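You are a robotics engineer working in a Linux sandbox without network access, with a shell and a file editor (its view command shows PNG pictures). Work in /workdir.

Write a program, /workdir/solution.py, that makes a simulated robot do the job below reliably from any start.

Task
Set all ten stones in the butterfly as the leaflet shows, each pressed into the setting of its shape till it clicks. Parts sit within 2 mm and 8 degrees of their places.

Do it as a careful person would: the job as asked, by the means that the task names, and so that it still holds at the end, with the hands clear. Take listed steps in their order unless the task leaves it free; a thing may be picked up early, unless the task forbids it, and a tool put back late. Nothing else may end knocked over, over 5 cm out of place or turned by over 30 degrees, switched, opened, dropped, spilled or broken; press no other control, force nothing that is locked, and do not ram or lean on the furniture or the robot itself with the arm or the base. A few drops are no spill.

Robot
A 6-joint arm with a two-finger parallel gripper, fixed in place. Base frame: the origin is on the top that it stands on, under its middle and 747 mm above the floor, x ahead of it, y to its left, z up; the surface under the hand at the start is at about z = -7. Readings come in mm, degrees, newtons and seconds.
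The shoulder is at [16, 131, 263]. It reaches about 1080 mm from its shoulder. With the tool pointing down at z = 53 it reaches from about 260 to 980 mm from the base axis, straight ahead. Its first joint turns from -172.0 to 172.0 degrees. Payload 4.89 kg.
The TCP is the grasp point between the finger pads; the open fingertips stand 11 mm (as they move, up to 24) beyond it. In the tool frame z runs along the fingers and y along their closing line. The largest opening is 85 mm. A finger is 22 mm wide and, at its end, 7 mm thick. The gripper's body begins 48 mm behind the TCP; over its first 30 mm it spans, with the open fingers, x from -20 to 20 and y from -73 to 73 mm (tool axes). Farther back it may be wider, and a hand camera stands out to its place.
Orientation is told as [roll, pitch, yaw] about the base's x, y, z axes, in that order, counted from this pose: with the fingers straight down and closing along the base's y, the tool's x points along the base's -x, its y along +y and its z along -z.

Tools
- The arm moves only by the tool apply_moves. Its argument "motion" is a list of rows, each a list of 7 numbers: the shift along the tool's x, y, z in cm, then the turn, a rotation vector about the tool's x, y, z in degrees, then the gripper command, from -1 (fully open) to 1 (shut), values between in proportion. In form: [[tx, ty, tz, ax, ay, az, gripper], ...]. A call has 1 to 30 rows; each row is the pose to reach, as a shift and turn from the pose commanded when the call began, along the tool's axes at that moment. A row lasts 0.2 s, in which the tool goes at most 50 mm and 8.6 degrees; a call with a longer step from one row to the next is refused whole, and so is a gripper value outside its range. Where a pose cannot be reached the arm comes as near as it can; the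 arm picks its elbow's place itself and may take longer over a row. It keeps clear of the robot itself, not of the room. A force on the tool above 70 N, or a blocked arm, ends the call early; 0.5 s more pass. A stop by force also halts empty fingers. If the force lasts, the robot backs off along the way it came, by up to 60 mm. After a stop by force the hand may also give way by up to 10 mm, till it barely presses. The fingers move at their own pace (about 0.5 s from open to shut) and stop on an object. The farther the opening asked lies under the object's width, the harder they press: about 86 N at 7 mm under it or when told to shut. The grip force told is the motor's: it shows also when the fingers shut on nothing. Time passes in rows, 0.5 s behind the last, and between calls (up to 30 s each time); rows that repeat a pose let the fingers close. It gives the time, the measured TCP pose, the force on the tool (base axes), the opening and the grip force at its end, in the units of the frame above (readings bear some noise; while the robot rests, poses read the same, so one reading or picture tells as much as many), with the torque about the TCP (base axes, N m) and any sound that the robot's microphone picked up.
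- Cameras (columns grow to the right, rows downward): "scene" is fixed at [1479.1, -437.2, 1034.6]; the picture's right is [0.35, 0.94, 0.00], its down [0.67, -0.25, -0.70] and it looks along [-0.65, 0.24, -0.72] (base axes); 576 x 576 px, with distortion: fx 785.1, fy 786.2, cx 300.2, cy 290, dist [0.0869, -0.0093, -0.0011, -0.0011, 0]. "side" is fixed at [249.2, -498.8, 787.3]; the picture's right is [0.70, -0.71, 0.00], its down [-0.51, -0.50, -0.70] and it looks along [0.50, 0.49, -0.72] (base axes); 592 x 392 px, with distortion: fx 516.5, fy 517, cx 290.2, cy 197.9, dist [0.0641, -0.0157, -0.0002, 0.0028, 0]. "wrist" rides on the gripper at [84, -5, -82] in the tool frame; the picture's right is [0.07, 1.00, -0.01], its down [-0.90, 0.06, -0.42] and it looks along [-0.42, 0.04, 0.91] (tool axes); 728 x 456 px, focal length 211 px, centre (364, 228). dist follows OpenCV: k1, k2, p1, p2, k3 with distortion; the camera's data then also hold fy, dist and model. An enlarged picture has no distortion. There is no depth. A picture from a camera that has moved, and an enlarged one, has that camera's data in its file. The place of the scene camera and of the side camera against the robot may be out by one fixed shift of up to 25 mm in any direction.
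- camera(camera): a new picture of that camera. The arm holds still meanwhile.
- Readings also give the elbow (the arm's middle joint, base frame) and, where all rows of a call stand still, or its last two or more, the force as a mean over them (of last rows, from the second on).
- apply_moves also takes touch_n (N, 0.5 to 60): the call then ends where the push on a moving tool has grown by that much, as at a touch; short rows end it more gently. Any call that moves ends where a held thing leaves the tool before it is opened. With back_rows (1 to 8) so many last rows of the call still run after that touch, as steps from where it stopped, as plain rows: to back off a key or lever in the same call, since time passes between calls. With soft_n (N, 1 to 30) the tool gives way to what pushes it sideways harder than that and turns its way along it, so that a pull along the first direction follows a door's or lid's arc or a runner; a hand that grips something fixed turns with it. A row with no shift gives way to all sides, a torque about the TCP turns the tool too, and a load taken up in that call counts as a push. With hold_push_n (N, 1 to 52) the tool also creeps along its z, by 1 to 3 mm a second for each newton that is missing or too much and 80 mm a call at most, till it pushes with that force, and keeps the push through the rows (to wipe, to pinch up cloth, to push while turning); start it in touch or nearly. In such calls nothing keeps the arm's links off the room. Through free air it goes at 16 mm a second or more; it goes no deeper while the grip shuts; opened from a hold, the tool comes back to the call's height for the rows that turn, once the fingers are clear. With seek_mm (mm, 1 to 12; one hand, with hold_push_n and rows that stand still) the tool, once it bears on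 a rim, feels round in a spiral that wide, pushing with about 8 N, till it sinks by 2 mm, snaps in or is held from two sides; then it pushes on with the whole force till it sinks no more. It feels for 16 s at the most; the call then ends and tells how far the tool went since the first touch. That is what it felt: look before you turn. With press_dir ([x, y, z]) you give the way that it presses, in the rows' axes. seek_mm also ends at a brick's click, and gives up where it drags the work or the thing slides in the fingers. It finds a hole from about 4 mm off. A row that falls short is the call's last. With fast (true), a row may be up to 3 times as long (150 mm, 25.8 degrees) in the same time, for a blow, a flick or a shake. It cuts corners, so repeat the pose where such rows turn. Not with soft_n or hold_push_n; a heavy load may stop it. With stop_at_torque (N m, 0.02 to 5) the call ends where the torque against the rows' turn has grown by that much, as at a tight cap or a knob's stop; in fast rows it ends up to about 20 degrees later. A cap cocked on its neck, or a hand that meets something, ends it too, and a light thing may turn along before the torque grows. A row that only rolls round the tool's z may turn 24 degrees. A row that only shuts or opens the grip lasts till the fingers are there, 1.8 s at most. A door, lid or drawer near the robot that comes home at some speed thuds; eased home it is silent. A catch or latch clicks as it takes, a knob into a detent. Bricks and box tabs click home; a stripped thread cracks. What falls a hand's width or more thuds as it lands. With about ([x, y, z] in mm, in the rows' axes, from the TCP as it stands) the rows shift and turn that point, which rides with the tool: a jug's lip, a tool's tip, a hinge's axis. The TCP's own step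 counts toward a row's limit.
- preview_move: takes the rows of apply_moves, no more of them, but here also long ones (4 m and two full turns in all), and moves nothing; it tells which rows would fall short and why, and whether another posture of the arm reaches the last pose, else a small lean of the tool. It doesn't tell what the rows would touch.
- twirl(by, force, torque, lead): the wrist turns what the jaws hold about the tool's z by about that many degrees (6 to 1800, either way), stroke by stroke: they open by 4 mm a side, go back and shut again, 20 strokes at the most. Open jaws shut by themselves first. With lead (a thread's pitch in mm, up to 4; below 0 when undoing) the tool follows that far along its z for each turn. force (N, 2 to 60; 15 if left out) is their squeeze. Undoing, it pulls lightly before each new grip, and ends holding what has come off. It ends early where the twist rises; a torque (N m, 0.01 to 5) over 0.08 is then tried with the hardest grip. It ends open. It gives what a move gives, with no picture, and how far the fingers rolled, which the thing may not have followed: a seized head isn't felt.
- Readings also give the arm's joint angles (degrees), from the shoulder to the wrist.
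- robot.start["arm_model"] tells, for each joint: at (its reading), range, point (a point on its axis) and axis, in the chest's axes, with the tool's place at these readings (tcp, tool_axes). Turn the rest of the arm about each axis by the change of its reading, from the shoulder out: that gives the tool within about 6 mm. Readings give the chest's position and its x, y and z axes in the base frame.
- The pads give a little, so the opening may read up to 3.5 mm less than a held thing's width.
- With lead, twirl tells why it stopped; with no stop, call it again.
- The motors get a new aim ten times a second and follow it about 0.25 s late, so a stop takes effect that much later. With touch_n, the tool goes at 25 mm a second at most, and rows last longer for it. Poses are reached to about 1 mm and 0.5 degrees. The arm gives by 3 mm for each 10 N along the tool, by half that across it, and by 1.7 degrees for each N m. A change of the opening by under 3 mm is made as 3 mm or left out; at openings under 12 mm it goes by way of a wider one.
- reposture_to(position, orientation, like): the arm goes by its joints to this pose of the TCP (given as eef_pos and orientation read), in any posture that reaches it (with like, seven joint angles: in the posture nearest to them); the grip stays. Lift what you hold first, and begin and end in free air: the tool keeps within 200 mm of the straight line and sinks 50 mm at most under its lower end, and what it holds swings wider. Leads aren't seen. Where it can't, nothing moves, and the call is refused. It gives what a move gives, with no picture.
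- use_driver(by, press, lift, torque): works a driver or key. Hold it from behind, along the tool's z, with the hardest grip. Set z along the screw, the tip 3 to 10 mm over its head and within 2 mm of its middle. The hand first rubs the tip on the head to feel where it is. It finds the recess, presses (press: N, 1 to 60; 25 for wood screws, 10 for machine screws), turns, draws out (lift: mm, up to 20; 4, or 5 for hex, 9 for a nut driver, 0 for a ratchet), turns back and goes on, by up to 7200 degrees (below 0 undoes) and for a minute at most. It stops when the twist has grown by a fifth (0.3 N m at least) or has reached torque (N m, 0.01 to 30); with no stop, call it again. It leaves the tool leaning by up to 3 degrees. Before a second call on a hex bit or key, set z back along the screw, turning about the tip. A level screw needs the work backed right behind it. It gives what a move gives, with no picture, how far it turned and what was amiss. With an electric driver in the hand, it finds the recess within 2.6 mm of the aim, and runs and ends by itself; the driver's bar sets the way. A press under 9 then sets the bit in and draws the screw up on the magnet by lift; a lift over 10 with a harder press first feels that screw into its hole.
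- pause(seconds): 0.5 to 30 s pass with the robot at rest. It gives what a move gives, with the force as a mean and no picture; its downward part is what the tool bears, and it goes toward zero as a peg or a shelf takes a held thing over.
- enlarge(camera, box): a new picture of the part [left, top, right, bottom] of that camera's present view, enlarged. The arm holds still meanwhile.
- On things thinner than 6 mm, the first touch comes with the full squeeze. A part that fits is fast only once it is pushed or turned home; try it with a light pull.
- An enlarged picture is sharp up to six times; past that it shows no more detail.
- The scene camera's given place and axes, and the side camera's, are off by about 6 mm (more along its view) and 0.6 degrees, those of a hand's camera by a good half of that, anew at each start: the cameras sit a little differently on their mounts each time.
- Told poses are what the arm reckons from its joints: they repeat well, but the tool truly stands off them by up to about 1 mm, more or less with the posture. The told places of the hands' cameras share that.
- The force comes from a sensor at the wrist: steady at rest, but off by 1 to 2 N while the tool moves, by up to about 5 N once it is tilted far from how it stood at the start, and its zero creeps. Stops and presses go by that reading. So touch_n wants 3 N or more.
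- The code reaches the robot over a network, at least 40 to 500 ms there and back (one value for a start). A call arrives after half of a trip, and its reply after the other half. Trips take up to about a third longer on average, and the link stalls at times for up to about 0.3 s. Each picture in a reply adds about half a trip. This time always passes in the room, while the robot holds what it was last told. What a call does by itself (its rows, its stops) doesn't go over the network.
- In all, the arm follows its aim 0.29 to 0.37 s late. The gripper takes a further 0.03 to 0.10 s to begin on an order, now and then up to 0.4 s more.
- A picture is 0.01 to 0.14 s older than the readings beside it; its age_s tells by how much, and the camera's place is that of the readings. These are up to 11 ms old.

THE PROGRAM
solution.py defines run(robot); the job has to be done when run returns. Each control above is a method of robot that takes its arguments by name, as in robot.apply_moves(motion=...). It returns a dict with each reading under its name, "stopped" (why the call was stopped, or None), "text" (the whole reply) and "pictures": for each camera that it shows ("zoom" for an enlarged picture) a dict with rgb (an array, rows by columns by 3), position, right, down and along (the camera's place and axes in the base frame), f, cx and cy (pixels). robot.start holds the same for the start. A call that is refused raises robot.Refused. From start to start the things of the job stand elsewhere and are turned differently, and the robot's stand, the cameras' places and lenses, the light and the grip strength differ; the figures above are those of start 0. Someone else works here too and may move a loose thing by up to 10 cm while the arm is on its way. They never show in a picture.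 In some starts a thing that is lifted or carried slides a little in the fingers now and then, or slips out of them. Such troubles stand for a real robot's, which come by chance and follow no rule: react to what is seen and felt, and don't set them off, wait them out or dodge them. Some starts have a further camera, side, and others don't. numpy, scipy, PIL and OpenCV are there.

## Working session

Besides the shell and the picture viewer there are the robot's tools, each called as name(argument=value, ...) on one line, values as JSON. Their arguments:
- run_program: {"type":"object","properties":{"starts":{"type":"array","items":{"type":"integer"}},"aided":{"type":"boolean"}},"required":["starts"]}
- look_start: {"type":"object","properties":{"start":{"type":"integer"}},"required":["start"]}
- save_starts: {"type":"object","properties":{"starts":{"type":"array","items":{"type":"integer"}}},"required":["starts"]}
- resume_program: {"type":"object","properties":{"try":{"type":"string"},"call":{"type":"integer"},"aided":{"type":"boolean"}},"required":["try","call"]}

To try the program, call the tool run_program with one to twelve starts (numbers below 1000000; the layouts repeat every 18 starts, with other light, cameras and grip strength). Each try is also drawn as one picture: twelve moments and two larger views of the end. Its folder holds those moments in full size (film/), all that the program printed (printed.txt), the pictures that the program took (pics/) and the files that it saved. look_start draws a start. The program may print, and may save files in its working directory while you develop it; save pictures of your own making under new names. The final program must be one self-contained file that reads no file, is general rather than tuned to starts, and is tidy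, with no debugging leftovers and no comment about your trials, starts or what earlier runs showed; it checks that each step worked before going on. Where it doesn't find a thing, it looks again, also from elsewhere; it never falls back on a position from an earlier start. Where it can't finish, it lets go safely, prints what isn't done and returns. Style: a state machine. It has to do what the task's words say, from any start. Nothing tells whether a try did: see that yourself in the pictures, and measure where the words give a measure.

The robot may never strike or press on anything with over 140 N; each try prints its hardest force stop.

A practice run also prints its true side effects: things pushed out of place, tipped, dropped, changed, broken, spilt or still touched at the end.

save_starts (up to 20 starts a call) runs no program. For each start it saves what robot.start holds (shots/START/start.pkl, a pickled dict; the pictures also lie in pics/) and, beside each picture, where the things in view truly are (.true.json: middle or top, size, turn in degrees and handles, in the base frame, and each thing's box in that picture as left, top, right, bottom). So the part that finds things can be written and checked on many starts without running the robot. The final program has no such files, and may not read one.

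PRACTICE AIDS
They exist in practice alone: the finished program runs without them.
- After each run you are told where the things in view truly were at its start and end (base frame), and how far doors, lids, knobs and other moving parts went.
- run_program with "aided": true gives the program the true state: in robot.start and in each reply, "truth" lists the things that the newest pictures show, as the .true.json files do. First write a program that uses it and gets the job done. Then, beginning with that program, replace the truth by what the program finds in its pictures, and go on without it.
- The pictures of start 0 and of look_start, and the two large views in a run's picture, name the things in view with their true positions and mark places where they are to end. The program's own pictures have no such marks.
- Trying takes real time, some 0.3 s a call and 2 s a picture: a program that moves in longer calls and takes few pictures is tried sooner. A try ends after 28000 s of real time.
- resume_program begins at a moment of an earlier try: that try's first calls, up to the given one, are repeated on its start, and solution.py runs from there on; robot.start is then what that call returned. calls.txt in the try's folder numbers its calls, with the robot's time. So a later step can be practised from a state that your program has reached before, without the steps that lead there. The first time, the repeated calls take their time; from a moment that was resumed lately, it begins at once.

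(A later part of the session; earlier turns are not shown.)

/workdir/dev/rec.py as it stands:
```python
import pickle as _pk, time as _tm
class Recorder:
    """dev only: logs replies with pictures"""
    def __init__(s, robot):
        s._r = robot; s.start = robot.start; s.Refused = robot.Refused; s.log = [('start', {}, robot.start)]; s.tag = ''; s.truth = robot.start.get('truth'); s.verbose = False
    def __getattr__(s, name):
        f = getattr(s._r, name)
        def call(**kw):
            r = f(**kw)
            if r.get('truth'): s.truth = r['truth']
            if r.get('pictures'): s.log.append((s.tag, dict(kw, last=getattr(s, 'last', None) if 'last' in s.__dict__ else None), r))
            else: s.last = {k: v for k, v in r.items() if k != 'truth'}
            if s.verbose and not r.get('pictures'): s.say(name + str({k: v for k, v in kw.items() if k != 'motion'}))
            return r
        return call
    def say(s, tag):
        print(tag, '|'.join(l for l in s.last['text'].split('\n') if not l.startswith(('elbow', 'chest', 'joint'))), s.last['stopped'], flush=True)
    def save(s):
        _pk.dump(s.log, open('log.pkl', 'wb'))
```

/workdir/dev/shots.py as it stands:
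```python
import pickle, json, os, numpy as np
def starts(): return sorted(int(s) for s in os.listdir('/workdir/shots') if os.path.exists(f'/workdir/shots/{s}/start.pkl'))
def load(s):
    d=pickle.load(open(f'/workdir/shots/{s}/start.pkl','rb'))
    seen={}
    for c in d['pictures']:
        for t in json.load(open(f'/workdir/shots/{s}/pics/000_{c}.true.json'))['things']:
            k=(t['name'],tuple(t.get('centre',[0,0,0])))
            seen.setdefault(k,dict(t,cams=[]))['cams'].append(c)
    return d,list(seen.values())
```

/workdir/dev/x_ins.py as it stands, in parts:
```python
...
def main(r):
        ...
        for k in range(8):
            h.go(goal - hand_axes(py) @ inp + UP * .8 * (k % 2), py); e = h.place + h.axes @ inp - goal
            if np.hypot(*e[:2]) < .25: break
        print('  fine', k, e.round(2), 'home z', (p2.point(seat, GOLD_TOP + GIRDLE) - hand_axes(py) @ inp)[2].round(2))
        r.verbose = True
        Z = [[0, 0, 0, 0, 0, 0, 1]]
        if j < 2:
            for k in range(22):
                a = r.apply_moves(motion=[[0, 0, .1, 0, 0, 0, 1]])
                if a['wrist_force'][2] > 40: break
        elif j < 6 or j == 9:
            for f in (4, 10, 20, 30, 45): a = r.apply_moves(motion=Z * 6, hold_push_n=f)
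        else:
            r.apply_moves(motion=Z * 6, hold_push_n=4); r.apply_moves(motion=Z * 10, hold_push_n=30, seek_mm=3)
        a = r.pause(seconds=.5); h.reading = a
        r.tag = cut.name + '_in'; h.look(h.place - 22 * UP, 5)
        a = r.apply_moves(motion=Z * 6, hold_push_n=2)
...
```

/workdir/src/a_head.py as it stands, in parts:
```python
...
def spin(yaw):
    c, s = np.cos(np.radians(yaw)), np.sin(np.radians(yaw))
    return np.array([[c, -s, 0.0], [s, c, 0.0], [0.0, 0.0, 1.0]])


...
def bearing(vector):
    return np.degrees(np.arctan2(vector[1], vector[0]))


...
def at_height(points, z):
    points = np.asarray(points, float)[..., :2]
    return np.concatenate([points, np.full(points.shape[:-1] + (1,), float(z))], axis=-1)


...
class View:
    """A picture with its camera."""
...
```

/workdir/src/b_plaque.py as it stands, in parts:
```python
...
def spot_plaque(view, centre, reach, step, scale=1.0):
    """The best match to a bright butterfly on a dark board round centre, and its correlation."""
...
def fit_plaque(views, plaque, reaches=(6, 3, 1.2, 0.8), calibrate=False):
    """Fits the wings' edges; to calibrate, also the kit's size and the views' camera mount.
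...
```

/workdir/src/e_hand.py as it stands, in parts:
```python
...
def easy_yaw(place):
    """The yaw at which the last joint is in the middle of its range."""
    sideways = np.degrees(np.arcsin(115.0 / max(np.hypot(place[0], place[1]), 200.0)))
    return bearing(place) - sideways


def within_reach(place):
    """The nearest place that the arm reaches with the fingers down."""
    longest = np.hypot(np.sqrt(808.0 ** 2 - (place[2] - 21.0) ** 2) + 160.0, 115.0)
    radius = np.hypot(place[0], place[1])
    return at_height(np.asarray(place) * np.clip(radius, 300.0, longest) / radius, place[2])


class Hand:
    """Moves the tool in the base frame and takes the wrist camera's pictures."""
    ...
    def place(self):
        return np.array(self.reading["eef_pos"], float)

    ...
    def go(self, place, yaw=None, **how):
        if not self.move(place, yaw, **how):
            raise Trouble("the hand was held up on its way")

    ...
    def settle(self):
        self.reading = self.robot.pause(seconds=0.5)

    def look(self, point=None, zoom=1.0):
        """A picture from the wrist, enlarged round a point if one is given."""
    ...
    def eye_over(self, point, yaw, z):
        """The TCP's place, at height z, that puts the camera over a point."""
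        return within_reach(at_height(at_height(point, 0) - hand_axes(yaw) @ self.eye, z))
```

```bash
cd /workdir && sed -e 's/clock: [0-9.]*|//; s/|ft_torque: [^|]*//; s/|mean force: [^|]*//; s/|gripper_force: [0-9.]*//; s/eef_pos: //; s/orientation: //; s/wrist_force:/F/; s/gripper_width:/w/; s/apply_moves//; s/ None$//' -e "s/'size': [^]]*], //g; s/'name': //g; s/'centre': //g; s/'foot_top_z': //g; s/'hold_push_n'/p/" runs/013_start0/printed.txt | cut -c1-300
```

```text
cal Plaque(place=array([726.91458467, -19.89775605,   9.09852004]), yaw=np.float64(-177.32358704708074), scale=np.float64(1.015052466954727)) [-1.09  0.92  0.43  0.08  0.14  0.11] 0.9309173272933182
touch [723.8, 42.8, 31.1]|[0.1, -0.2, 0.1]|F [-0.5, -0.5, 0.4]|w 0.0
table -7.147086622382913 -7.142319429028799
long [801.58 129.     2.4 ] -179.7 6.106816221263832 [801.0, 130.0, 0.0] -180.0
down 22.4 [801.9, 129.0, 21.8]|[-0.1, 0.0, -90.1]|F [-0.6, -0.9, 0.5]|w 26.8
  open [801.29 129.02   2.4 ] -179.9 6.368690527481491
  closed [801.76 129.04   2.4 ] -179.9 4.352649662586528 15.2
  in hand [ 0.04 -0.1  19.4 ]
  plaque [-0.1  -0.19  0.21] -0.09 0.71
  in hand [-0.21 -0.04 19.4 ] 0.46 4.690989351541394
  fine 7 [-0.71  0.38  0.66] home z 38.25
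{} [726.1, -11.6, 45.0]|[-0.2, 0.0, -87.8]|F [-0.6, -0.3, 0.1]|w 15.2
{} [726.1, -11.4, 43.5]|[-0.2, 0.0, -87.8]|F [-0.6, -0.7, 0.4]|w 15.2
{} [725.9, -11.4, 42.6]|[-0.2, 0.0, -87.8]|F [-0.2, -0.5, -0.5]|w 15.2
{} [725.9, -11.5, 41.5]|[-0.2, 0.0, -87.8]|F [0.4, -0.6, -0.4]|w 15.2
{} [726.1, -11.6, 40.7]|[-0.1, -0.1, -87.8]|F [-0.2, -1.4, 0.0]|w 15.2
{} [725.9, -11.7, 39.5]|[-0.2, -0.1, -87.8]|F [-0.7, -0.6, 0.5]|w 15.2
{} [726.1, -11.7, 39.4]|[-0.1, 0.0, -87.8]|F [-0.5, -0.4, 2.6]|w 15.2
{} [726.2, -11.8, 39.3]|[-0.1, 0.0, -87.8]|F [-1.5, -0.2, 5.4]|w 15.2
{} [726.4, -11.9, 39.3]|[-0.1, -0.1, -87.7]|F [-2.3, -0.5, 7.4]|w 15.2
{} [726.6, -11.9, 39.2]|[-0.2, -0.1, -87.7]|F [-3.4, -0.3, 9.9]|w 15.2
{} [726.7, -12.0, 39.2]|[-0.2, 0.0, -87.7]|F [-4.5, 0.0, 12.3]|w 15.2
{} [726.4, -12.0, 38.1]|[-0.2, -0.1, -87.8]|F [-5.9, -0.4, 13.1]|w 15.2|heard: snap
{} [726.4, -12.0, 38.1]|[-0.2, -0.1, -87.8]|F [-5.2, -0.3, 14.8]|w 15.2
{} [726.4, -12.0, 38.1]|[-0.2, -0.1, -87.8]|F [-6.3, -0.1, 17.2]|w 15.2
{} [726.4, -12.0, 38.1]|[-0.2, -0.1, -87.8]|F [-7.1, 0.1, 19.4]|w 15.2
{} [726.4, -12.0, 38.1]|[-0.2, -0.1, -87.8]|F [-7.6, 0.5, 22.0]|w 15.2
{} [726.4, -12.0, 38.1]|[-0.2, 0.0, -87.8]|F [-8.6, 0.2, 24.2]|w 15.2
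{} [726.4, -12.0, 38.1]|[-0.2, 0.0, -87.8]|F [-9.5, 0.4, 26.6]|w 15.2
{} [726.4, -12.0, 38.1]|[-0.2, 0.0, -87.8]|F [-10.3, 0.7, 28.9]|w 15.2
{} [726.5, -12.0, 38.1]|[-0.2, 0.0, -87.8]|F [-11.1, 0.6, 31.1]|w 15.2
{} [726.5, -12.0, 38.1]|[-0.2, 0.0, -87.8]|F [-11.9, 0.7, 33.6]|w 15.2
{} [726.5, -12.0, 38.1]|[-0.2, 0.0, -87.8]|F [-12.8, 1.0, 35.7]|w 15.2
pause{'seconds': 0.5} [726.5, -12.0, 38.1]|[-0.2, 0.0, -87.8]|F [-12.9, 0.8, 35.8]|w 15.2
{p: 2} [726.3, -12.0, 38.1]|[-0.1, 0.0, -87.8]|F [-1.1, -1.2, 3.4]|w 15.2
{} [726.2, -12.0, 37.7]|[-0.2, 0.0, -87.8]|F [-0.5, -0.9, -0.3]|w 21.6
{} [725.7, -11.9, 67.6]|[-0.1, -0.1, -87.8]|F [0.2, -0.4, -0.4]|w 21.6
[{'butterfly plaque', [727.0, -20.0, 3.0], 'yaw': -177.0, 'tilt': 0, [-7.0, 14.0]}, {'long stone', [726.0, -11.0, 16.0], 'yaw': -177.0, 'tilt': 0, [9.0, 23.0]}]
hexagon [514.32 -76.17   2.4 ] 93.7 3.731030505642508 [515.0, -77.0, 0.0] 95.0
down 22.4 [514.4, -76.2, 22.5]|[-0.1, 0.1, -146.3]|F [-0.3, 0.3, 1.0]|w 27.6
  open [513.91 -77.88   2.4 ] 94.9 5.774806728222322
  closed [513.03 -76.83   2.4 ] 87.8 4.316285699064117 15.6
  in hand [-1.52 -0.2  20.1 ]
  plaque [ 0.17 -0.03  0.32] -0.02 0.61
  in hand [-1.78 -1.27 20.1 ] -4.17 4.087039637338912
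  fine 7 [0.59 0.53 0.45] home z 39.06
{} [727.6, -51.9, 45.6]|[0.2, -0.2, 6.5]|F [-0.2, -0.8, -0.1]|w 15.6
{} [727.1, -53.2, 44.7]|[0.2, -0.2, 6.5]|F [-0.4, -0.2, -0.3]|w 15.6
{} [727.1, -53.1, 43.6]|[0.2, -0.2, 6.5]|F [-0.6, -0.3, -0.1]|w 15.6
{} [727.2, -53.0, 42.5]|[0.2, -0.2, 6.5]|F [-1.0, -0.4, -0.4]|w 15.6
{} [727.3, -52.8, 42.0]|[0.2, -0.2, 6.5]|F [-1.0, 0.6, 1.3]|w 15.6
{} [727.3, -52.2, 41.1]|[0.2, -0.3, 6.5]|F [0.2, 0.4, 1.5]|w 15.6
{} [727.7, -52.1, 39.8]|[0.2, -0.2, 6.5]|F [0.0, -0.5, 1.9]|w 15.6
{} [727.8, -52.1, 39.7]|[0.2, -0.3, 6.5]|F [-0.5, -0.6, 3.3]|w 15.6
{} [727.8, -52.1, 39.6]|[0.2, -0.2, 6.5]|F [-1.5, -0.3, 5.4]|w 15.6
{} [727.0, -52.2, 38.5]|[0.3, -0.2, 6.5]|F [-1.4, 0.2, 5.1]|w 15.6|heard: snap
{} [727.0, -52.2, 38.5]|[0.2, -0.2, 6.5]|F [-2.6, -0.3, 7.5]|w 15.6
{} [727.0, -52.2, 38.5]|[0.2, -0.2, 6.5]|F [-3.2, -0.2, 9.6]|w 15.6
{} [727.0, -52.2, 38.4]|[0.2, -0.2, 6.5]|F [-4.1, 0.1, 12.1]|w 15.6
{} [727.0, -52.2, 38.4]|[0.2, -0.2, 6.5]|F [-4.9, 0.1, 14.4]|w 15.6
{} [727.0, -52.2, 38.4]|[0.2, -0.2, 6.5]|F [-5.5, 0.7, 16.4]|w 15.6
{} [727.1, -52.1, 38.4]|[0.2, -0.1, 6.5]|F [-6.8, 0.6, 19.1]|w 15.6
{} [727.1, -52.1, 38.4]|[0.2, -0.1, 6.5]|F [-7.7, 1.0, 21.3]|w 15.6
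{} [727.1, -52.1, 38.4]|[0.2, -0.1, 6.5]|F [-8.4, 1.0, 23.6]|w 15.6
{} [727.1, -52.2, 38.4]|[0.2, -0.1, 6.5]|F [-9.1, 1.1, 25.8]|w 15.6
{} [727.1, -52.2, 38.4]|[0.2, -0.1, 6.5]|F [-10.0, 1.3, 28.4]|w 15.6
{} [727.1, -52.2, 38.4]|[0.2, -0.1, 6.5]|F [-10.9, 1.6, 30.3]|w 15.6
{} [727.1, -52.2, 38.4]|[0.2, -0.1, 6.5]|F [-11.7, 1.8, 32.6]|w 15.6
pause{'seconds': 0.5} [727.1, -52.2, 38.4]|[0.2, -0.1, 6.5]|F [-11.7, 1.7, 32.6]|w 15.6
{p: 2} [727.0, -52.1, 38.4]|[0.2, -0.2, 6.5]|F [-0.9, -0.9, 2.8]|w 15.6
{} [727.4, -52.1, 37.6]|[0.2, -0.2, 6.5]|F [-0.4, -0.9, 0.6]|w 22.0
{} [726.8, -52.8, 68.0]|[0.2, -0.2, 6.5]|F [-0.5, -0.7, -0.3]|w 22.4
[{'butterfly plaque', [726.0, -20.0, 3.0], 'yaw': -177.0, 'tilt': 0, [-7.0, 14.0]}, {'hexagon stone', [728.0, -52.0, 16.0], 'yaw': -114.0, 'tilt': 0, [9.0, 23.0]}]
oval [ 944.32 -178.85    2.4 ] -169.7 5.18881205682438 [944.0, -179.0, 0.0] -170.0
down 22.2 [944.3, -178.0, 21.9]|[0.1, -0.1, 10.6]|F [0.1, -0.8, 0.1]|w 34.4
  open [ 944.08 -178.71    2.4 ] -169.8 5.455044125450787
  closed [ 943.47 -179.31    2.4 ] -162.2 3.639321663169073 22.0
  in hand [ 1.09 -1.17 19.6 ]
  plaque [-0.16 -0.14  0.02] -0.07 0.88
  in hand [-0.17 -1.76 19.59] 11.84 4.652375700970197
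  fine 0 [-0.14  0.17 -0.54] home z 38.26
{p: 4} [770.5, -36.1, 41.7]|[-0.3, -0.3, -9.1]|F [-2.2, 0.4, 4.3]|w 22.0
{p: 10} [770.5, -36.1, 41.7]|[-0.3, -0.3, -9.1]|F [-4.6, 0.5, 11.1]|w 22.0
{p: 20} [770.5, -36.1, 41.7]|[-0.3, -0.3, -9.0]|F [-8.0, 1.1, 19.9]|w 22.0
{p: 30} [770.6, -36.1, 41.7]|[-0.3, -0.3, -9.0]|F [-12.3, 1.8, 31.0]|w 22.0
{p: 45} [770.6, -36.1, 41.6]|[-0.3, -0.3, -9.0]|F [-16.9, 2.4, 44.0]|w 22.0
pause{'seconds': 0.5} [770.6, -36.2, 41.6]|[-0.3, -0.3, -9.0]|F [-16.9, 2.5, 44.0]|w 22.0
{p: 2} [770.6, -36.2, 41.5]|[-0.3, -0.3, -9.1]|F [-1.1, -0.1, 2.7]|w 22.0
{} [770.5, -36.1, 41.2]|[0.2, -0.4, -9.1]|F [-0.4, -0.3, 0.1]|w 28.4
{} [770.0, -35.9, 71.0]|[0.2, -0.4, -9.1]|F [0.1, -0.8, -0.2]|w 28.4
[{'butterfly plaque', [727.0, -20.0, 3.0], 'yaw': -177.0, 'tilt': 0, [-7.0, 14.0]}, {'oval stone', [769.0, -36.0, 18.0], 'yaw': -178.0, 'tilt': 0, [10.0, 25.0]}, {'oval stone', [564.0, -5.0, 0.0], 'yaw': -10.0, 'tilt': 0, [-7.0, 7.0]}]
oval [564.59  -5.01   2.4 ] -9.7 4.59364231656331 [564.0, -5.0, 0.0] -10.0
down 22.2 [564.9, -4.9, 22.7]|[-0.2, 0.2, -9.6]|F [0.0, -0.7, -0.1]|w 34.4
  open [564.75  -5.22   2.4 ] -10.3 5.38266752824322
  closed [564.72  -5.6    2.4 ] -10.0 3.9736372898723564 22.0
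  in hand [-1.00e-02 -6.50e-01  2.04e+01]
  plaque [ 0.3  -0.12  0.14] 0.03 0.6
  in hand [ 0.06 -0.5  20.4 ] -0.26 5.267066898833442
  fine 7 [-0.37  0.26  0.52] home z 39.19
{p: 4} [687.0, -40.5, 40.3]|[0.0, 0.3, 3.1]|F [-0.6, 0.0, 4.6]|w 22.0
{p: 10} [687.1, -40.4, 40.1]|[-0.1, 0.2, 3.1]|F [-0.8, 0.0, 9.3]|w 22.0
{p: 20} [687.0, -40.5, 39.0]|[-0.1, 0.4, 3.0]|F [-7.7, 1.9, 19.9]|w 22.0|heard: snap
{p: 30} [687.0, -40.5, 39.0]|[-0.1, 0.5, 3.0]|F [-11.0, 2.4, 29.6]|w 22.0
{p: 45} [687.0, -40.5, 39.0]|[-0.1, 0.5, 3.1]|F [-16.6, 3.7, 46.7]|w 22.0
pause{'seconds': 0.5} [687.1, -40.5, 39.0]|[-0.1, 0.5, 3.1]|F [-16.5, 3.7, 46.3]|w 22.0
{p: 2} [687.0, -40.5, 39.0]|[-0.1, 0.4, 3.1]|F [-0.9, 0.2, 0.8]|w 22.0
{} [687.0, -40.4, 37.8]|[-0.1, 0.4, 3.1]|F [-0.3, 0.0, 0.8]|w 28.4
{} [686.9, -40.5, 68.3]|[-0.1, 0.4, 3.1]|F [-0.4, -0.8, 0.2]|w 28.4
[{'butterfly plaque', [726.0, -19.0, 3.0], 'yaw': -177.0, 'tilt': 0, [-7.0, 14.0]}, {'oval stone', [769.0, -36.0, 18.0], 'yaw': -178.0, 'tilt': 0, [10.0, 25.0]}, {'oval stone', [686.0, -41.0, 16.0], 'yaw': 3.0, 'tilt': 0, [9.0, 23.0]}]
drop [ 811.09 -174.48    2.4 ] 133.3 4.151909490696245 [811.0, -174.0, 0.0] 134.0
down 22.2 [814.7, -171.5, 22.4]|[-0.3, -0.5, 43.3]|F [-0.6, -0.5, 0.3]|w 32.4
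  open [ 811.45 -174.13    2.4 ] 133.5 5.411490546042564
  closed [ 811.85 -174.66    2.4 ] 131.8 4.031475231184766 20.0
  in hand [ 4.42 -0.24 20.06]
  plaque [-0.39  0.51 -0.23] -0.19 0.92
  in hand [ 5.11  0.07 20.07] 1.46 4.757676920952514
  fine 2 [-0.19  0.08  0.31] home z 38.48
{p: 4} [759.4, 15.5, 39.8]|[-0.2, -0.3, 91.0]|F [-0.4, 0.5, 3.8]|w 20.0
{p: 10} [759.5, 15.5, 39.7]|[-0.2, -0.3, 91.0]|F [-3.2, 0.6, 9.9]|w 20.0
{p: 20} [759.4, 15.6, 38.8]|[-0.1, -0.1, 91.0]|F [-6.9, 1.1, 19.1]|w 20.0|heard: snap
{p: 30} [759.4, 15.6, 38.8]|[-0.1, -0.1, 91.0]|F [-9.7, 3.9, 30.1]|w 20.0
{p: 45} [759.5, 15.7, 38.7]|[-0.1, 0.0, 90.9]|F [-15.4, 4.4, 46.1]|w 20.0
pause{'seconds': 0.5} [759.5, 15.7, 38.7]|[-0.1, 0.0, 91.0]|F [-15.6, 4.6, 45.9]|w 20.0
{p: 2} [759.3, 15.6, 38.8]|[-0.2, -0.2, 91.0]|F [1.1, 2.4, 0.9]|w 20.0
{} [759.8, 14.9, 38.1]|[-0.2, -0.2, 91.0]|F [-0.3, -0.7, 0.1]|w 26.4
{} [759.6, 15.1, 68.4]|[-0.2, -0.2, 91.0]|F [-0.8, -0.7, 0.2]|w 26.4
[{'butterfly plaque', [726.0, -19.0, 3.0], 'yaw': -177.0, 'tilt': 0, [-7.0, 14.0]}, {'drop stone', [759.0, 10.0, 16.0], 'yaw': -179.0, 'tilt': 0, [9.0, 23.0]}, {'drop stone', [500.0, 110.0, 0.0], 'yaw': 4.0, 'tilt': 0, [-7.0, 7.0]}]
drop [500.21 109.78   2.4 ] 4.3 4.232757213964394 [500.0, 110.0, 0.0] 4.0
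down 22.2 [500.1, 104.0, 21.8]|[-0.1, -0.3, -85.6]|F [-0.3, -0.4, -0.1]|w 32.4
  open [500.72 110.8    2.4 ] 0.2 4.963280724423407
  closed [499.44 110.44   2.4 ] -4.8 3.74917500204566 20.0
  in hand [ 6.58 -0.13 19.37]
  plaque [-0.22  0.59 -0.29] -0.16 0.89
  in hand [ 5.91 -0.21 19.37] -1.3 5.0944927829208
  fine 7 [-0.29 -0.22  0.39] home z 37.72
{p: 4} [690.4, 13.8, 39.1]|[0.0, 0.2, 93.8]|F [-1.1, -2.5, 3.3]|w 20.0
{p: 10} [690.2, 13.7, 37.9]|[0.0, 0.1, 93.7]|F [-4.7, -2.4, 10.5]|w 20.0|heard: snap
{p: 20} [690.3, 13.7, 37.9]|[0.0, 0.2, 93.7]|F [-8.0, -1.8, 19.9]|w 20.0
{p: 30} [690.3, 13.7, 37.9]|[0.1, 0.2, 93.7]|F [-12.2, -1.8, 31.9]|w 20.0
{p: 45} [690.4, 13.8, 37.8]|[0.1, 0.2, 93.7]|F [-16.2, -0.7, 43.8]|w 20.0
pause{'seconds': 0.5} [690.4, 13.8, 37.8]|[0.1, 0.3, 93.7]|F [-16.4, -0.6, 43.6]|w 20.0
{p: 2} [690.2, 13.7, 37.9]|[0.0, 0.1, 93.8]|F [-1.2, -3.2, 0.7]|w 20.0
{} [690.6, 14.5, 36.9]|[0.0, 0.1, 93.8]|F [-0.7, -0.2, 0.3]|w 26.4
{} [690.3, 14.5, 67.2]|[-0.1, 0.1, 93.8]|F [-0.4, -0.2, -0.6]|w 26.4
[{'butterfly plaque', [726.0, -19.0, 3.0], 'yaw': -177.0, 'tilt': 0, [-7.0, 14.0]}, {'drop stone', [759.0, 10.0, 16.0], 'yaw': -179.0, 'tilt': 0, [9.0, 23.0]}, {'drop stone', [691.0, 7.0, 16.0], 'yaw': -177.0, 'tilt': 0, [9.0, 23.0]}]
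round [440.62 -11.75   2.4 ] -82.4 4.823662666540578 [441.0, -12.0, 0.0] -83.0
down 22.4 [440.9, -11.9, 22.9]|[-0.1, -0.1, -138.5]|F [-0.7, 0.0, 1.0]|w 26.4
  open [440.36 -11.79   2.4 ] -81.2 5.854534824867843
  closed [440.82 -12.29   2.4 ] -75.7 4.51543344125857 16.0
  in hand [-0.28  0.27 20.5 ]
  plaque [-0.35  0.04  0.08] -0.03 0.84
  in hand [-0.66 -0.31 20.5 ] -9.6 3.8771531674049404
  fine 7 [ 0.29 -0.37  0.49] home z 39.22
{p: 4} [803.4, -64.3, 43.3]|[0.0, 0.0, 1.0]|F [-2.8, 0.1, 4.4]|w 16.0
{p: 30, 'seek_mm': 3} [802.1, -63.6, 39.1]|[0.1, 0.1, 0.9]|F [-0.3, -0.8, 1.2]|w 16.0|the tool went since the first touch: [-1.3, 0.7, -4.1]|heard: snap|stopped in row 10: it sank and bears again, or is held from two sides; the commanded pose is now the measured one stopped in row 10: it sank and be
pause{'seconds': 0.5} [802.1, -63.6, 39.1]|[0.1, 0.1, 0.9]|F [-0.2, -0.9, 0.5]|w 16.0
{p: 2} [802.1, -63.6, 39.1]|[0.1, 0.1, 0.9]|F [-0.4, -1.0, 0.8]|w 16.0
{} [802.1, -63.6, 39.1]|[0.1, 0.1, 0.9]|F [-0.3, -1.1, 0.4]|w 22.4
{} [802.3, -63.8, 69.1]|[0.1, 0.1, 0.9]|F [-0.3, 0.1, -0.5]|w 22.4
[{'butterfly plaque', [726.0, -19.0, 3.0], 'yaw': -177.0, 'tilt': 0, [-7.0, 14.0]}, {'round stone', [802.0, -64.0, 16.0], 'yaw': 56.0, 'tilt': 0, [9.0, 23.0]}, {'round stone', [706.0, -203.0, 0.0], 'yaw': 107.0, 'tilt': 0, [-7.0, 7.0]}]
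round [ 706.38 -203.23    2.4 ] 107.0 4.715140425635026 [706.0, -203.0, 0.0] 107.0
down 22.4 [706.1, -202.7, 22.7]|[0.1, 0.1, 5.8]|F [-1.3, -0.1, -0.6]|w 28.4
  open [ 706.71 -203.23    2.4 ] 107.0 5.5677378978322025
  closed [ 706.72 -202.95    2.4 ] 128.2 4.459603311472046 15.6
  in hand [-0.62 -0.35 20.3 ]
  plaque [-0.6   0.17  0.38] -0.28 0.65
  in hand [-1.75  0.1  20.3 ] -9.72 4.481822866915976
  fine 4 [ 0.1  -0.19 -0.01] home z 39.32
{p: 4} [654.5, -69.7, 41.8]|[-0.2, -0.1, 0.8]|F [-0.1, -3.5, 2.8]|w 15.6
{p: 30, 'seek_mm': 3} [654.4, -69.5, 38.9]|[0.0, 0.0, 0.8]|F [-0.4, -0.4, 1.7]|w 15.6|the tool went since the first touch: [-0.1, -0.1, -0.9]|heard: snap|stopped in row 10: it sank and bears again, or is held from two sides; the commanded pose is now the measured one stopped in row 10: it sank and b
pause{'seconds': 0.5} [654.4, -69.5, 38.9]|[0.0, 0.0, 0.8]|F [-0.1, -0.2, 1.2]|w 15.6
{p: 2} [654.4, -69.5, 38.9]|[0.0, 0.0, 0.8]|F [-0.1, 0.0, 0.9]|w 15.6
{} [654.4, -69.5, 38.9]|[0.0, 0.0, 0.8]|F [-0.4, -0.1, 0.8]|w 22.4
{} [654.7, -69.5, 68.6]|[0.0, 0.0, 0.8]|F [-0.3, 0.2, 0.0]|w 22.4
[{'butterfly plaque', [726.0, -19.0, 3.0], 'yaw': -178.0, 'tilt': 0, [-7.0, 14.0]}, {'round stone', [802.0, -63.0, 16.0], 'yaw': 56.0, 'tilt': 0, [9.0, 23.0]}, {'round stone', [654.0, -70.0, 16.0], 'yaw': 102.0, 'tilt': 0, [9.0, 23.0]}]
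square [897.   -18.67   2.4 ] 148.8 5.139736653861186 [896.0, -18.0, 0.0] 149.0
down 22.4 [897.2, -18.8, 22.6]|[0.0, 0.0, 14.0]|F [-0.3, 0.0, 0.6]|w 26.4
  open [897.   -18.62   2.4 ] 147.9 5.127488395642341
  closed [897.46 -20.53   2.4 ] 147.5 4.605995702076862 14.8
  in hand [ 0.17 -1.74 20.2 ]
  plaque [-0.37 -0.01  0.15] -0.61 0.66
  in hand [ 0.17 -1.29 20.2 ] -0.49 2.9288316363957656
  fine 7 [0.43 0.1  0.7 ] home z 39.0
{p: 4} [793.4, 38.0, 43.1]|[0.4, 0.2, -42.1]|F [-1.2, 0.4, 4.4]|w 14.8
{p: 30, 'seek_mm': 3} [790.5, 35.4, 39.0]|[0.0, 0.4, -42.0]|F [-2.5, 0.0, 4.3]|w 14.8|the tool went since the first touch: [-3.0, -2.6, -4.5]|heard: snap|stopped in row 10: it sank and bears again, or is held from two sides; the commanded pose is now the measured one stopped in row 10: it sank and b
pause{'seconds': 0.5} [790.5, 35.4, 39.0]|[0.0, 0.4, -42.0]|F [-2.3, -0.1, 4.3]|w 14.8
{p: 2} [790.5, 35.4, 39.0]|[0.0, 0.4, -42.0]|F [-1.1, -0.2, 0.6]|w 14.8
{} [790.5, 35.4, 39.0]|[0.0, 0.4, -42.0]|F [-0.9, 0.2, 0.4]|w 21.2
{} [790.4, 35.5, 69.0]|[0.0, 0.4, -42.0]|F [-0.7, -0.2, -0.5]|w 21.2
[{'butterfly plaque', [726.0, -19.0, 3.0], 'yaw': -178.0, 'tilt': 0, [-7.0, 14.0]}, {'square stone', [790.0, 36.0, 16.0], 'yaw': 93.0, 'tilt': 0, [9.0, 23.0]}, {'square stone', [903.0, -158.0, 0.0], 'yaw': -48.0, 'tilt': 0, [-7.0, 7.0]}]
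square [ 903.9  -158.86    2.4 ] -48.0 4.774120689127241 [903.0, -158.0, 0.0] -48.0
down 22.4 [903.8, -158.8, 22.8]|[0.1, -0.1, -3.2]|F [-0.5, -0.2, 0.0]|w 27.2
  open [ 904.51 -159.19    2.4 ] -47.0 4.627002535002297
  closed [ 904.2  -160.42    2.4 ] -45.7 3.913087760469167 14.8
  in hand [-0.57 -1.19 20.51]
  plaque [-0.3   0.73  0.25] -0.47 0.41
  in hand [-0.2  -1.36 20.51] 0.71 4.884190028698386
  fine 7 [-0.66 -0.11  1.21] home z 39.4
{p: 4} [658.8, 31.1, 40.4]|[-0.2, 0.0, -43.1]|F [-1.6, -2.9, 3.1]|w 14.8
{p: 10} [659.0, 30.9, 39.2]|[-0.2, 0.0, -43.2]|F [-5.0, -2.8, 11.1]|w 14.8|heard: snap
{p: 20} [659.0, 30.9, 39.2]|[-0.3, 0.0, -43.1]|F [-8.3, -2.5, 21.2]|w 14.8
{p: 30} [659.0, 30.9, 39.2]|[-0.3, 0.0, -43.1]|F [-11.2, -2.0, 30.7]|w 14.8
{p: 45} [659.1, 30.9, 39.0]|[-0.2, -0.1, -43.2]|F [-16.5, -1.5, 45.2]|w 14.8
pause{'seconds': 0.5} [659.1, 30.9, 38.7]|[-0.2, -0.1, -43.2]|F [-16.2, -1.4, 44.6]|w 14.8
{p: 2} [659.0, 30.8, 38.7]|[-0.2, -0.2, -43.2]|F [-2.9, -2.8, 3.7]|w 14.8
{} [658.8, 31.0, 38.3]|[-0.2, -0.4, -43.1]|F [-0.1, -0.2, 0.4]|w 21.2
{} [659.2, 32.1, 68.2]|[-0.2, -0.1, -43.1]|F [-0.6, -0.1, -0.3]|w 21.2
[{'butterfly plaque', [726.0, -18.0, 3.0], 'yaw': -178.0, 'tilt': 0, [-7.0, 14.0]}, {'square stone', [790.0, 37.0, 16.0], 'yaw': 93.0, 'tilt': 0, [9.0, 23.0]}, {'square stone', [658.0, 31.0, 16.0], 'yaw': -88.0, 'tilt': 0, [9.0, 23.0]}]
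```

```bash
cd /workdir && cat > dev/x_scan.py <<'EOF'
def run(robot):
    r = Recorder(robot)
    try: main(r)
    finally: r.save()
def main(r):
    h = Hand(r); Z = 350
    h.opening = 0
    h.go(at_height(h.aim, Z))
    pl, sc = spot_plaque(View(r.start['pictures']['scene']), np.array([0, 0, 10.]), 1050, 6)
    e = easy_yaw(pl.place)
    h.go(h.eye_over(pl.place, e, Z), e); h.settle(); r.tag = 'plq'
    v = h.look(pl.place, 2.2)
    pl, s2 = spot_plaque(v, pl.place, 240, 3)
    pl, share = fit_plaque([v], pl, (8, 4, 2, 1.5))
    t = [t for t in r.truth if 'plaque' in t['name']][0]
    print('%.2f %.2f %.2f' % (sc, s2, share), pl.place.round(1), t['centre'])
    R = spin(bearing(pl.place))
    for k, (a, b) in enumerate(((0, 0), (170, 0), (0, -120), (-200, 0), (0, 120))):
        c = pl.place + R @ [a, b, 0]; e = easy_yaw(c); p = h.eye_over(c, e, Z)
        p = within_reach(p + R @ [40, 0, 0]) - R @ [40, 0, 0]
        for j, d in enumerate(((0, 0), (40, 0), (0, 40), (-40, 0), (0, -40))):
            h.go(p + R @ [*d, 0], e); h.settle(); r.tag = 'st%d' % k
            n = at_height(h.place + h.axes @ h.eye, 0)
            h.look(n, 1.5)
            if j == 0:
                r.tag = 'tile%d' % k
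                for u in ((-90, -170), (-90, 170), (110, -170), (110, 170)): h.look(n + spin(e) @ [*u, 0], 3)
EOF
cat src/a_head.py src/b_plaque.py src/c_stone.py src/e_hand.py dev/rec.py dev/x_scan.py > solution.py
```

```text
(no output)
```

run_program(starts=[19,21], aided=true)

```text
start 19: the program ran to its end; ended at 82 s after 99 calls; force stops 0; side effects: none; picture: runs/014_start19/film.png
truly, at the start (base frame, mm): butterfly plaque middle [642.0, 63.0, 6.0], turned 10.0 degrees; long stone middle [766.0, -107.0, 3.0], turned -24.0 degrees; hexagon stone middle [542.0, -135.0, 3.0], turned -12.0 degrees; oval stone middle [817.0, 20.0, 3.0], turned -65.0 degrees; oval stone middle [498.0, -101.0, 3.0], turned -71.0 degrees; drop stone middle [716.0, -61.0, 3.0], turned 121.0 degrees; drop stone middle [460.0, 97.0, 3.0], turned -5.0 degrees; round stone middle [388.0, -25.0, 3.0], turned 83.0 degrees; round stone middle [508.0, -187.0, 3.0], turned -91.0 degrees; square stone middle [693.0, -120.0, 3.0], turned -117.0 degrees; square stone middle [798.0, 253.0, 3.0], turned 140.0 degrees; leaflet middle [549.0, 321.0, 124.0], turned -4.0 degrees; toadstool figure middle [349.0, 120.0, 28.0], turned 45.0 degrees; fish figure middle [305.0, 164.0, 25.0], turned 45.0 degrees; clover figure middle [307.0, 79.0, 29.0], turned 45.0 degrees; candle cup middle [351.0, 34.0, 17.0], turned 45.0 degrees
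truly, at the end (base frame, mm): butterfly plaque middle [642.0, 63.0, 6.0], turned 10.0 degrees; long stone middle [766.0, -107.0, 3.0], turned -24.0 degrees; hexagon stone middle [542.0, -135.0, 3.0], turned -12.0 degrees; oval stone middle [817.0, 20.0, 3.0], turned -65.0 degrees; oval stone middle [498.0, -101.0, 3.0], turned -71.0 degrees; drop stone middle [716.0, -61.0, 3.0], turned 121.0 degrees; drop stone middle [460.0, 97.0, 3.0], turned -5.0 degrees; round stone middle [388.0, -25.0, 3.0], turned 83.0 degrees; round stone middle [508.0, -187.0, 3.0], turned -91.0 degrees; square stone middle [693.0, -120.0, 3.0], turned -117.0 degrees; square stone middle [798.0, 253.0, 3.0], turned 140.0 degrees; leaflet middle [549.0, 321.0, 124.0], turned -4.0 degrees
truly, parts that move: light switch rocker turns from -7 (shut) to 7 (open) degrees: 7 at the start, 7 to 7 on the way, 7 at the end
0.77 0.83 1.00 [638.9  63.5  22.8] [642.0, 63.0, 6.0]

start 21: the program crashed; ended at 21 s after 24 calls; force stops 0; side effects: none; picture: runs/014_start21/film.png
truly, at the start (base frame, mm): butterfly plaque middle [-17.0, 646.0, 1.0], turned -1.0 degrees; long stone middle [148.0, 457.0, -2.0], turned 36.0 degrees; hexagon stone middle [73.0, 779.0, -2.0], turned -124.0 degrees; oval stone middle [14.0, 766.0, -2.0], turned 46.0 degrees; oval stone middle [83.0, 418.0, -2.0], turned 170.0 degrees; drop stone middle [8.0, 910.0, -2.0], turned -54.0 degrees; drop stone middle [28.0, 435.0, -2.0], turned -154.0 degrees; round stone middle [82.0, 864.0, -2.0], turned 15.0 degrees; round stone middle [15.0, 516.0, -2.0], turned -137.0 degrees; square stone middle [122.0, 741.0, -2.0], turned 22.0 degrees; square stone middle [-18.0, 873.0, -2.0],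 turned 86.0 degrees; candle middle [-196.0, 350.0, 36.0], turned 86.0 degrees; fish figure middle [-133.0, 372.0, 22.0], turned 86.0 degrees; candle middle [-201.0, 281.0, 36.0], turned 86.0 degrees; star figure middle [-137.0, 311.0, 27.0], turned 86.0 degrees; toadstool figure middle [-68.0, 368.0, 25.0], turned 86.0 degrees
truly, at the end (base frame, mm): butterfly plaque middle [-17.0, 646.0, 1.0], turned -1.0 degrees; long stone middle [148.0, 457.0, -2.0], turned 36.0 degrees; hexagon stone middle [73.0, 779.0, -2.0], turned -124.0 degrees; oval stone middle [14.0, 766.0, -2.0], turned 46.0 degrees; oval stone middle [83.0, 418.0, -2.0], turned 170.0 degrees; drop stone middle [8.0, 910.0, -2.0], turned -54.0 degrees; drop stone middle [28.0, 435.0, -2.0], turned -154.0 degrees; round stone middle [82.0, 864.0, -2.0], turned 15.0 degrees; round stone middle [15.0, 516.0, -2.0], turned -137.0 degrees; square stone middle [122.0, 741.0, -2.0], turned 22.0 degrees; square stone middle [-18.0, 873.0, -2.0], turned 86.0 degrees; leaflet middle [-237.0, 779.0, 121.0], turned 87.0 degrees; pen pot middle [179.0, 945.0, 40.0], turned -88.0 degrees
0.67 0.75 1.00 [-20.7 646.2  -9.6] [-17.0, 646.0, 1.0]
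Traceback (most recent call last):
  File "solution.py", line 517, in run
    try: main(r)
         ~~~~^^^
  File "solution.py", line 536, in main
    h.go(p + R @ [*d, 0], e); h.settle(); r.tag = 'st%d' % k
    ~~~~^^^^^^^^^^^^^^^^^^^^
  File "solution.py", line 471, in go
    raise Trouble("the hand was held up on its way")
<run_path>.Trouble: the hand was held up on its way
```

```bash
cd /workdir; du -sh runs/*
```

```text
29M	runs/002_start0
177M	runs/006_start0
147M	runs/007_start0
5.2M	runs/008_start0
135M	runs/009_start0
17M	runs/010_start0
19M	runs/011_start0
15M	runs/012_start0
114M	runs/013_start0
71M	runs/014_start19
23M	runs/014_start21
```

```bash
cd /workdir && tail -5 runs/014_start21/calls.txt; python3 -c "
import pickle
L=pickle.load(open('runs/014_start21/log.pkl','rb'))
for t,k,r in L[1:]: print(t,k['last']['eef_pos'],k['last']['orientation'],k['last']['joint angles'])
"; sed -i 's/    try: main(r)/    try: main(r)\n    except Trouble: print(r.last["text"]); raise/' dev/x_scan.py; cat src/a_head.py src/b_plaque.py src/c_stone.py src/e_hand.py dev/rec.py dev/x_scan.py > solution.py
```

```text
20 17.3 s enlarge
21 18.5 s apply_moves
22 19.5 s pause
23 19.6 s enlarge
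24 21.3 s apply_moves
plq [23.6, 728.5, 349.6] [0.1, -0.1, 79.2] [82.2, 32.1, 0.0, 62.5, 94.7, 89.9, 3.1]
st0 [-7.1, 726.9, 349.6] [0.2, -0.1, 81.7] [84.6, 32.2, 0.0, 62.4, 94.6, 89.8, 3.0]
tile0 [-7.1, 726.9, 349.6] [0.2, -0.1, 81.7] [84.6, 32.2, 0.0, 62.4, 94.6, 89.8, 3.0]
tile0 [-7.1, 726.9, 349.6] [0.2, -0.1, 81.7] [84.6, 32.2, 0.0, 62.4, 94.6, 89.8, 3.0]
tile0 [-7.1, 726.9, 349.6] [0.2, -0.1, 81.7] [84.6, 32.2, 0.0, 62.4, 94.6, 89.8, 3.0]
tile0 [-7.1, 726.9, 349.6] [0.2, -0.1, 81.7] [84.6, 32.2, 0.0, 62.4, 94.6, 89.8, 3.0]
st0 [-9.0, 766.9, 349.8] [0.2, -0.1, 81.7] [85.1, 38.7, 0.0, 51.8, 90.5, 89.8, 3.4]
st0 [-47.0, 726.3, 350.3] [0.2, -0.1, 81.7] [87.8, 32.8, 0.0, 61.4, 94.2, 89.8, 6.1]
st0 [-6.5, 687.0, 349.8] [-0.2, 0.1, 81.7] [84.4, 26.4, 0.0, 71.2, 97.5, 90.2, 2.7]
st0 [32.7, 728.2, 350.0] [-0.2, 0.1, 81.7] [81.6, 32.1, 0.0, 62.4, 94.4, 90.2, -0.1]
```

run_program(starts=[21], aided=true)

```text
start 21: the program crashed; ended at 21 s after 24 calls; force stops 0; side effects: none; picture: runs/015_start21/film.png
truly, at the start (base frame, mm): butterfly plaque middle [-17.0, 646.0, 1.0], turned -1.0 degrees; long stone middle [148.0, 457.0, -2.0], turned 36.0 degrees; hexagon stone middle [73.0, 779.0, -2.0], turned -124.0 degrees; oval stone middle [14.0, 766.0, -2.0], turned 46.0 degrees; oval stone middle [83.0, 418.0, -2.0], turned 170.0 degrees; drop stone middle [8.0, 910.0, -2.0], turned -54.0 degrees; drop stone middle [28.0, 435.0, -2.0], turned -154.0 degrees; round stone middle [82.0, 864.0, -2.0], turned 15.0 degrees; round stone middle [15.0, 516.0, -2.0], turned -137.0 degrees; square stone middle [122.0, 741.0, -2.0], turned 22.0 degrees; square stone middle [-18.0, 873.0, -2.0], turned 86.0 degrees; candle middle [-196.0, 350.0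, 36.0], turned 86.0 degrees; fish figure middle [-133.0, 372.0, 22.0], turned 86.0 degrees; candle middle [-201.0, 281.0, 36.0], turned 86.0 degrees; star figure middle [-137.0, 311.0, 27.0], turned 86.0 degrees; toadstool figure middle [-68.0, 368.0, 25.0], turned 86.0 degrees
truly, at the end (base frame, mm): butterfly plaque middle [-17.0, 646.0, 1.0], turned -1.0 degrees; long stone middle [148.0, 457.0, -2.0], turned 36.0 degrees; hexagon stone middle [73.0, 779.0, -2.0], turned -124.0 degrees; oval stone middle [14.0, 766.0, -2.0], turned 46.0 degrees; oval stone middle [83.0, 418.0, -2.0], turned 170.0 degrees; drop stone middle [8.0, 910.0, -2.0], turned -54.0 degrees; drop stone middle [28.0, 435.0, -2.0], turned -154.0 degrees; round stone middle [82.0, 864.0, -2.0], turned 15.0 degrees; round stone middle [15.0, 516.0, -2.0], turned -137.0 degrees; square stone middle [122.0, 741.0, -2.0], turned 22.0 degrees; square stone middle [-18.0, 873.0, -2.0], turned 86.0 degrees; leaflet middle [-237.0, 779.0, 121.0], turned 87.0 degrees; pen pot middle [179.0, 945.0, 40.0], turned -88.0 degrees
0.67 0.75 1.00 [-20.6 646.2  -9.6] [-17.0, 646.0, 1.0]
clock: 21.1
eef_pos: [-11.3, 855.9, 348.9]
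orientation: [-0.1, -0.1, 83.3]
wrist_force: [0.2, -0.3, 0.3]
ft_torque: [0.04, 0.03, 0.01]
gripper_width: 0.0
gripper_force: 30.7
joint angles: [85.8, 64.7, 0.0, 3.4, 68.1, 90.1, 2.5]
elbow: [81.1, 384.1, 444.9]
out of reach, approached as far as the arm can: row 4 (row 4: joint 3 at its end (1 is at the shoulder); short by 10.0 mm and 0.0 degrees)
joints allow a turn about the tool's z of: [170.0, -170.0]
chest position: [-0.0, 0.0, 263.1]
chest axes: [[1.0, 0.0, 0.0], [0.0, 1.0, 0.0], [0.0, 0.0, 1.0]]
Traceback (most recent call last):
  File "solution.py", line 517, in run
    try: main(r)
         ~~~~^^^
  File "solution.py", line 537, in main
    h.go(p + R @ [*d, 0], e); h.settle(); r.tag = 'st%d' % k
    ~~~~^^^^^^^^^^^^^^^^^^^^
  File "solution.py", line 471, in go
    raise Trouble("the hand was held up on its way")
<run_path>.Trouble: the hand was held up on its way
```

```bash
cd /workdir/dev && python3 -c "
from shots import *
d,T=load(21); print(d['arm_model']); print(d['eef_pos'],d['joint angles'])
for s in list(range(0,24)):
    d,T=load(s); m=d['arm_model']; J=m['joints']; P=np.array([j['point'] for j in J])
    print(s,np.linalg.norm(np.diff(P,axis=0),axis=1).round(), (np.array(m['tcp'])-P[-1]).round(), d['chest position'])
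"
```

```text
{'at': [113.82, 13.68, 0.0, 91.6, 105.36, 90.11, 113.75], 'range': [[-170.0, 170.0], [-95.0, 112.0], [0.0, 0.0], [2.0, 164.0], [-66.0, 273.0], [-170.0, 170.0], [-175.0, 175.0]], 'point': [[60.0, 0.0, 0.0], [-66.2, -55.7, 0.0], [-66.2, -55.7, 0.0], [13.0, 89.1, 413.0], [-139.7, 435.0, 309.7], [-255.9, 383.8, 309.7], [-296.2, 475.5, 209.9]], 'axis': [[0.0, 0.0, 1.0], [-0.9148, -0.4039, 0.0], [0.0, 0.0, 0.0], [-0.9148, -0.4039, 0.0], [0.9148, 0.4039, 0.0], [0.4039, -0.9148, -0.0016], [0.0011, 0.0022, -1.0]], 'slides': [False, False, False, False, False, False, False], 'tcp': [-296.0, 475.8, 67.8], 'tool_axes': [[-1.0, -0.0012, -0.0011], [-0.0012, 1.0, 0.0022], [0.0011, 0.0022, -1.0]]}
[-295.9, 475.7, 330.9] [113.8, 13.7, 0.0, 91.6, 105.4, 90.1, 113.7]Traceback (most recent call last):
  File "<string>", line 5, in <module>
    d,T=load(s); m=d['arm_model']; J=m['joints']; P=np.array([j['point'] for j in J])
                                     ~^^^^^^^^^^
KeyError: 'joints'
```

```bash
cd /workdir/dev && python3 -c "
from shots import *
for s in list(range(0,24)):
    d,T=load(s); m=d['arm_model']; P=np.array(m['point'])
    print(s,P[0],np.linalg.norm(np.diff(P,axis=0),axis=1).round(), (np.array(m['tcp'])-P[-1]).round(), d['chest position'], m['range'][3], m['range'][6])
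"
```

```text
0 [60.  0.  0.] [138.   0. 445. 392. 127. 141.] [   0.    0. -142.] [0.1, 0.2, 263.3] [2.0, 164.0] [-175.0, 175.0]
1 [60.  0.  0.] [138.   0. 445. 392. 127. 141.] [   0.    0. -142.] [-0.1, -0.1, 263.0] [2.0, 164.0] [-175.0, 175.0]
2 [60.  0.  0.] [138.   0. 445. 392. 127. 141.] [  -0.    0. -142.] [-0.1, -0.0, 263.1] [2.0, 164.0] [-175.0, 175.0]
3 [60.  0.  0.] [138.   0. 445. 392. 127. 141.] [   0.   -0. -142.] [0.1, 0.0, 263.1] [2.0, 164.0] [-175.0, 175.0]
4 [60.  0.  0.] [138.   0. 445. 392. 127. 141.] [  -0.    0. -142.] [-0.1, 0.0, 262.9] [2.0, 164.0] [-175.0, 175.0]
5 [60.  0.  0.] [138.   0. 445. 392. 127. 141.] [   0.   -0. -142.] [0.1, 0.1, 263.1] [2.0, 164.0] [-175.0, 175.0]
6 [60.  0.  0.] [138.   0. 445. 392. 127. 141.] [  -0.    0. -142.] [0.2, 0.1, 263.1] [2.0, 164.0] [-175.0, 175.0]
7 [60.  0.  0.] [138.   0. 445. 392. 127. 141.] [   0.    0. -142.] [0.1, 0.0, 263.0] [2.0, 164.0] [-175.0, 175.0]
8 [60.  0.  0.] [138.   0. 445. 392. 127. 141.] [   0.   -0. -142.] [0.1, 0.2, 262.9] [2.0, 164.0] [-175.0, 175.0]
9 [60.  0.  0.] [138.   0. 445. 392. 127. 141.] [  -0.   -0. -142.] [0.0, 0.2, 263.0] [2.0, 164.0] [-175.0, 175.0]
10 [60.  0.  0.] [138.   0. 445. 392. 127. 141.] [   0.    0. -142.] [0.1, -0.0, 263.0] [2.0, 164.0] [-175.0, 175.0]
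11 [60.  0.  0.] [138.   0. 445. 392. 127. 141.] [  -0.    0. -142.] [0.1, -0.1, 263.0] [2.0, 164.0] [-175.0, 175.0]
12 [60.  0.  0.] [138.   0. 445. 392. 127. 141.] [  -0.    0. -142.] [0.1, -0.0, 263.1] [2.0, 164.0] [-175.0, 175.0]
13 [60.  0.  0.] [138.   0. 445. 392. 127. 141.] [   0.   -1. -142.] [-0.1, 0.1, 263.0] [2.0, 164.0] [-175.0, 175.0]
14 [60.  0.  0.] [138.   0. 445. 392. 127. 141.] [  -0.   -0. -142.] [-0.1, 0.0, 263.0] [2.0, 164.0] [-175.0, 175.0]
15 [60.  0.  0.] [138.   0. 445. 392. 127. 141.] [   0.    0. -142.] [0.1, 0.1, 263.2] [2.0, 164.0] [-175.0, 175.0]
16 [60.  0.  0.] [138.   0. 445. 392. 127. 141.] [   0.    0. -142.] [-0.1, 0.0, 262.9] [2.0, 164.0] [-175.0, 175.0]
17 [60.  0.  0.] [138.   0. 445. 392. 127. 141.] [   0.   -0. -142.] [-0.1, -0.1, 263.1] [2.0, 164.0] [-175.0, 175.0]
18 [60.  0.  0.] [138.   0. 445. 392. 127. 141.] [  -0.    0. -142.] [0.0, -0.1, 262.9] [2.0, 164.0] [-175.0, 175.0]
19 [60.  0.  0.] [138.   0. 445. 392. 127. 141.] [   0.   -0. -142.] [-0.0, -0.1, 262.9] [2.0, 164.0] [-175.0, 175.0]
20 [60.  0.  0.] [138.   0. 445. 392. 127. 141.] [   0.   -0. -142.] [-0.0, 0.0, 263.1] [2.0, 164.0] [-175.0, 175.0]
21 [60.  0.  0.] [138.   0. 445. 392. 127. 141.] [   0.    0. -142.] [-0.0, 0.0, 263.1] [2.0, 164.0] [-175.0, 175.0]
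22 [60.  0.  0.] [138.   0. 445. 392. 127. 141.] [  -0.   -0. -142.] [0.1, 0.0, 262.9] [2.0, 164.0] [-175.0, 175.0]
23 [60.  0.  0.] [138.   0. 445. 392. 127. 141.] [   0.   -0. -142.] [0.1, 0.1, 262.9] [2.0, 164.0] [-175.0, 175.0]
```

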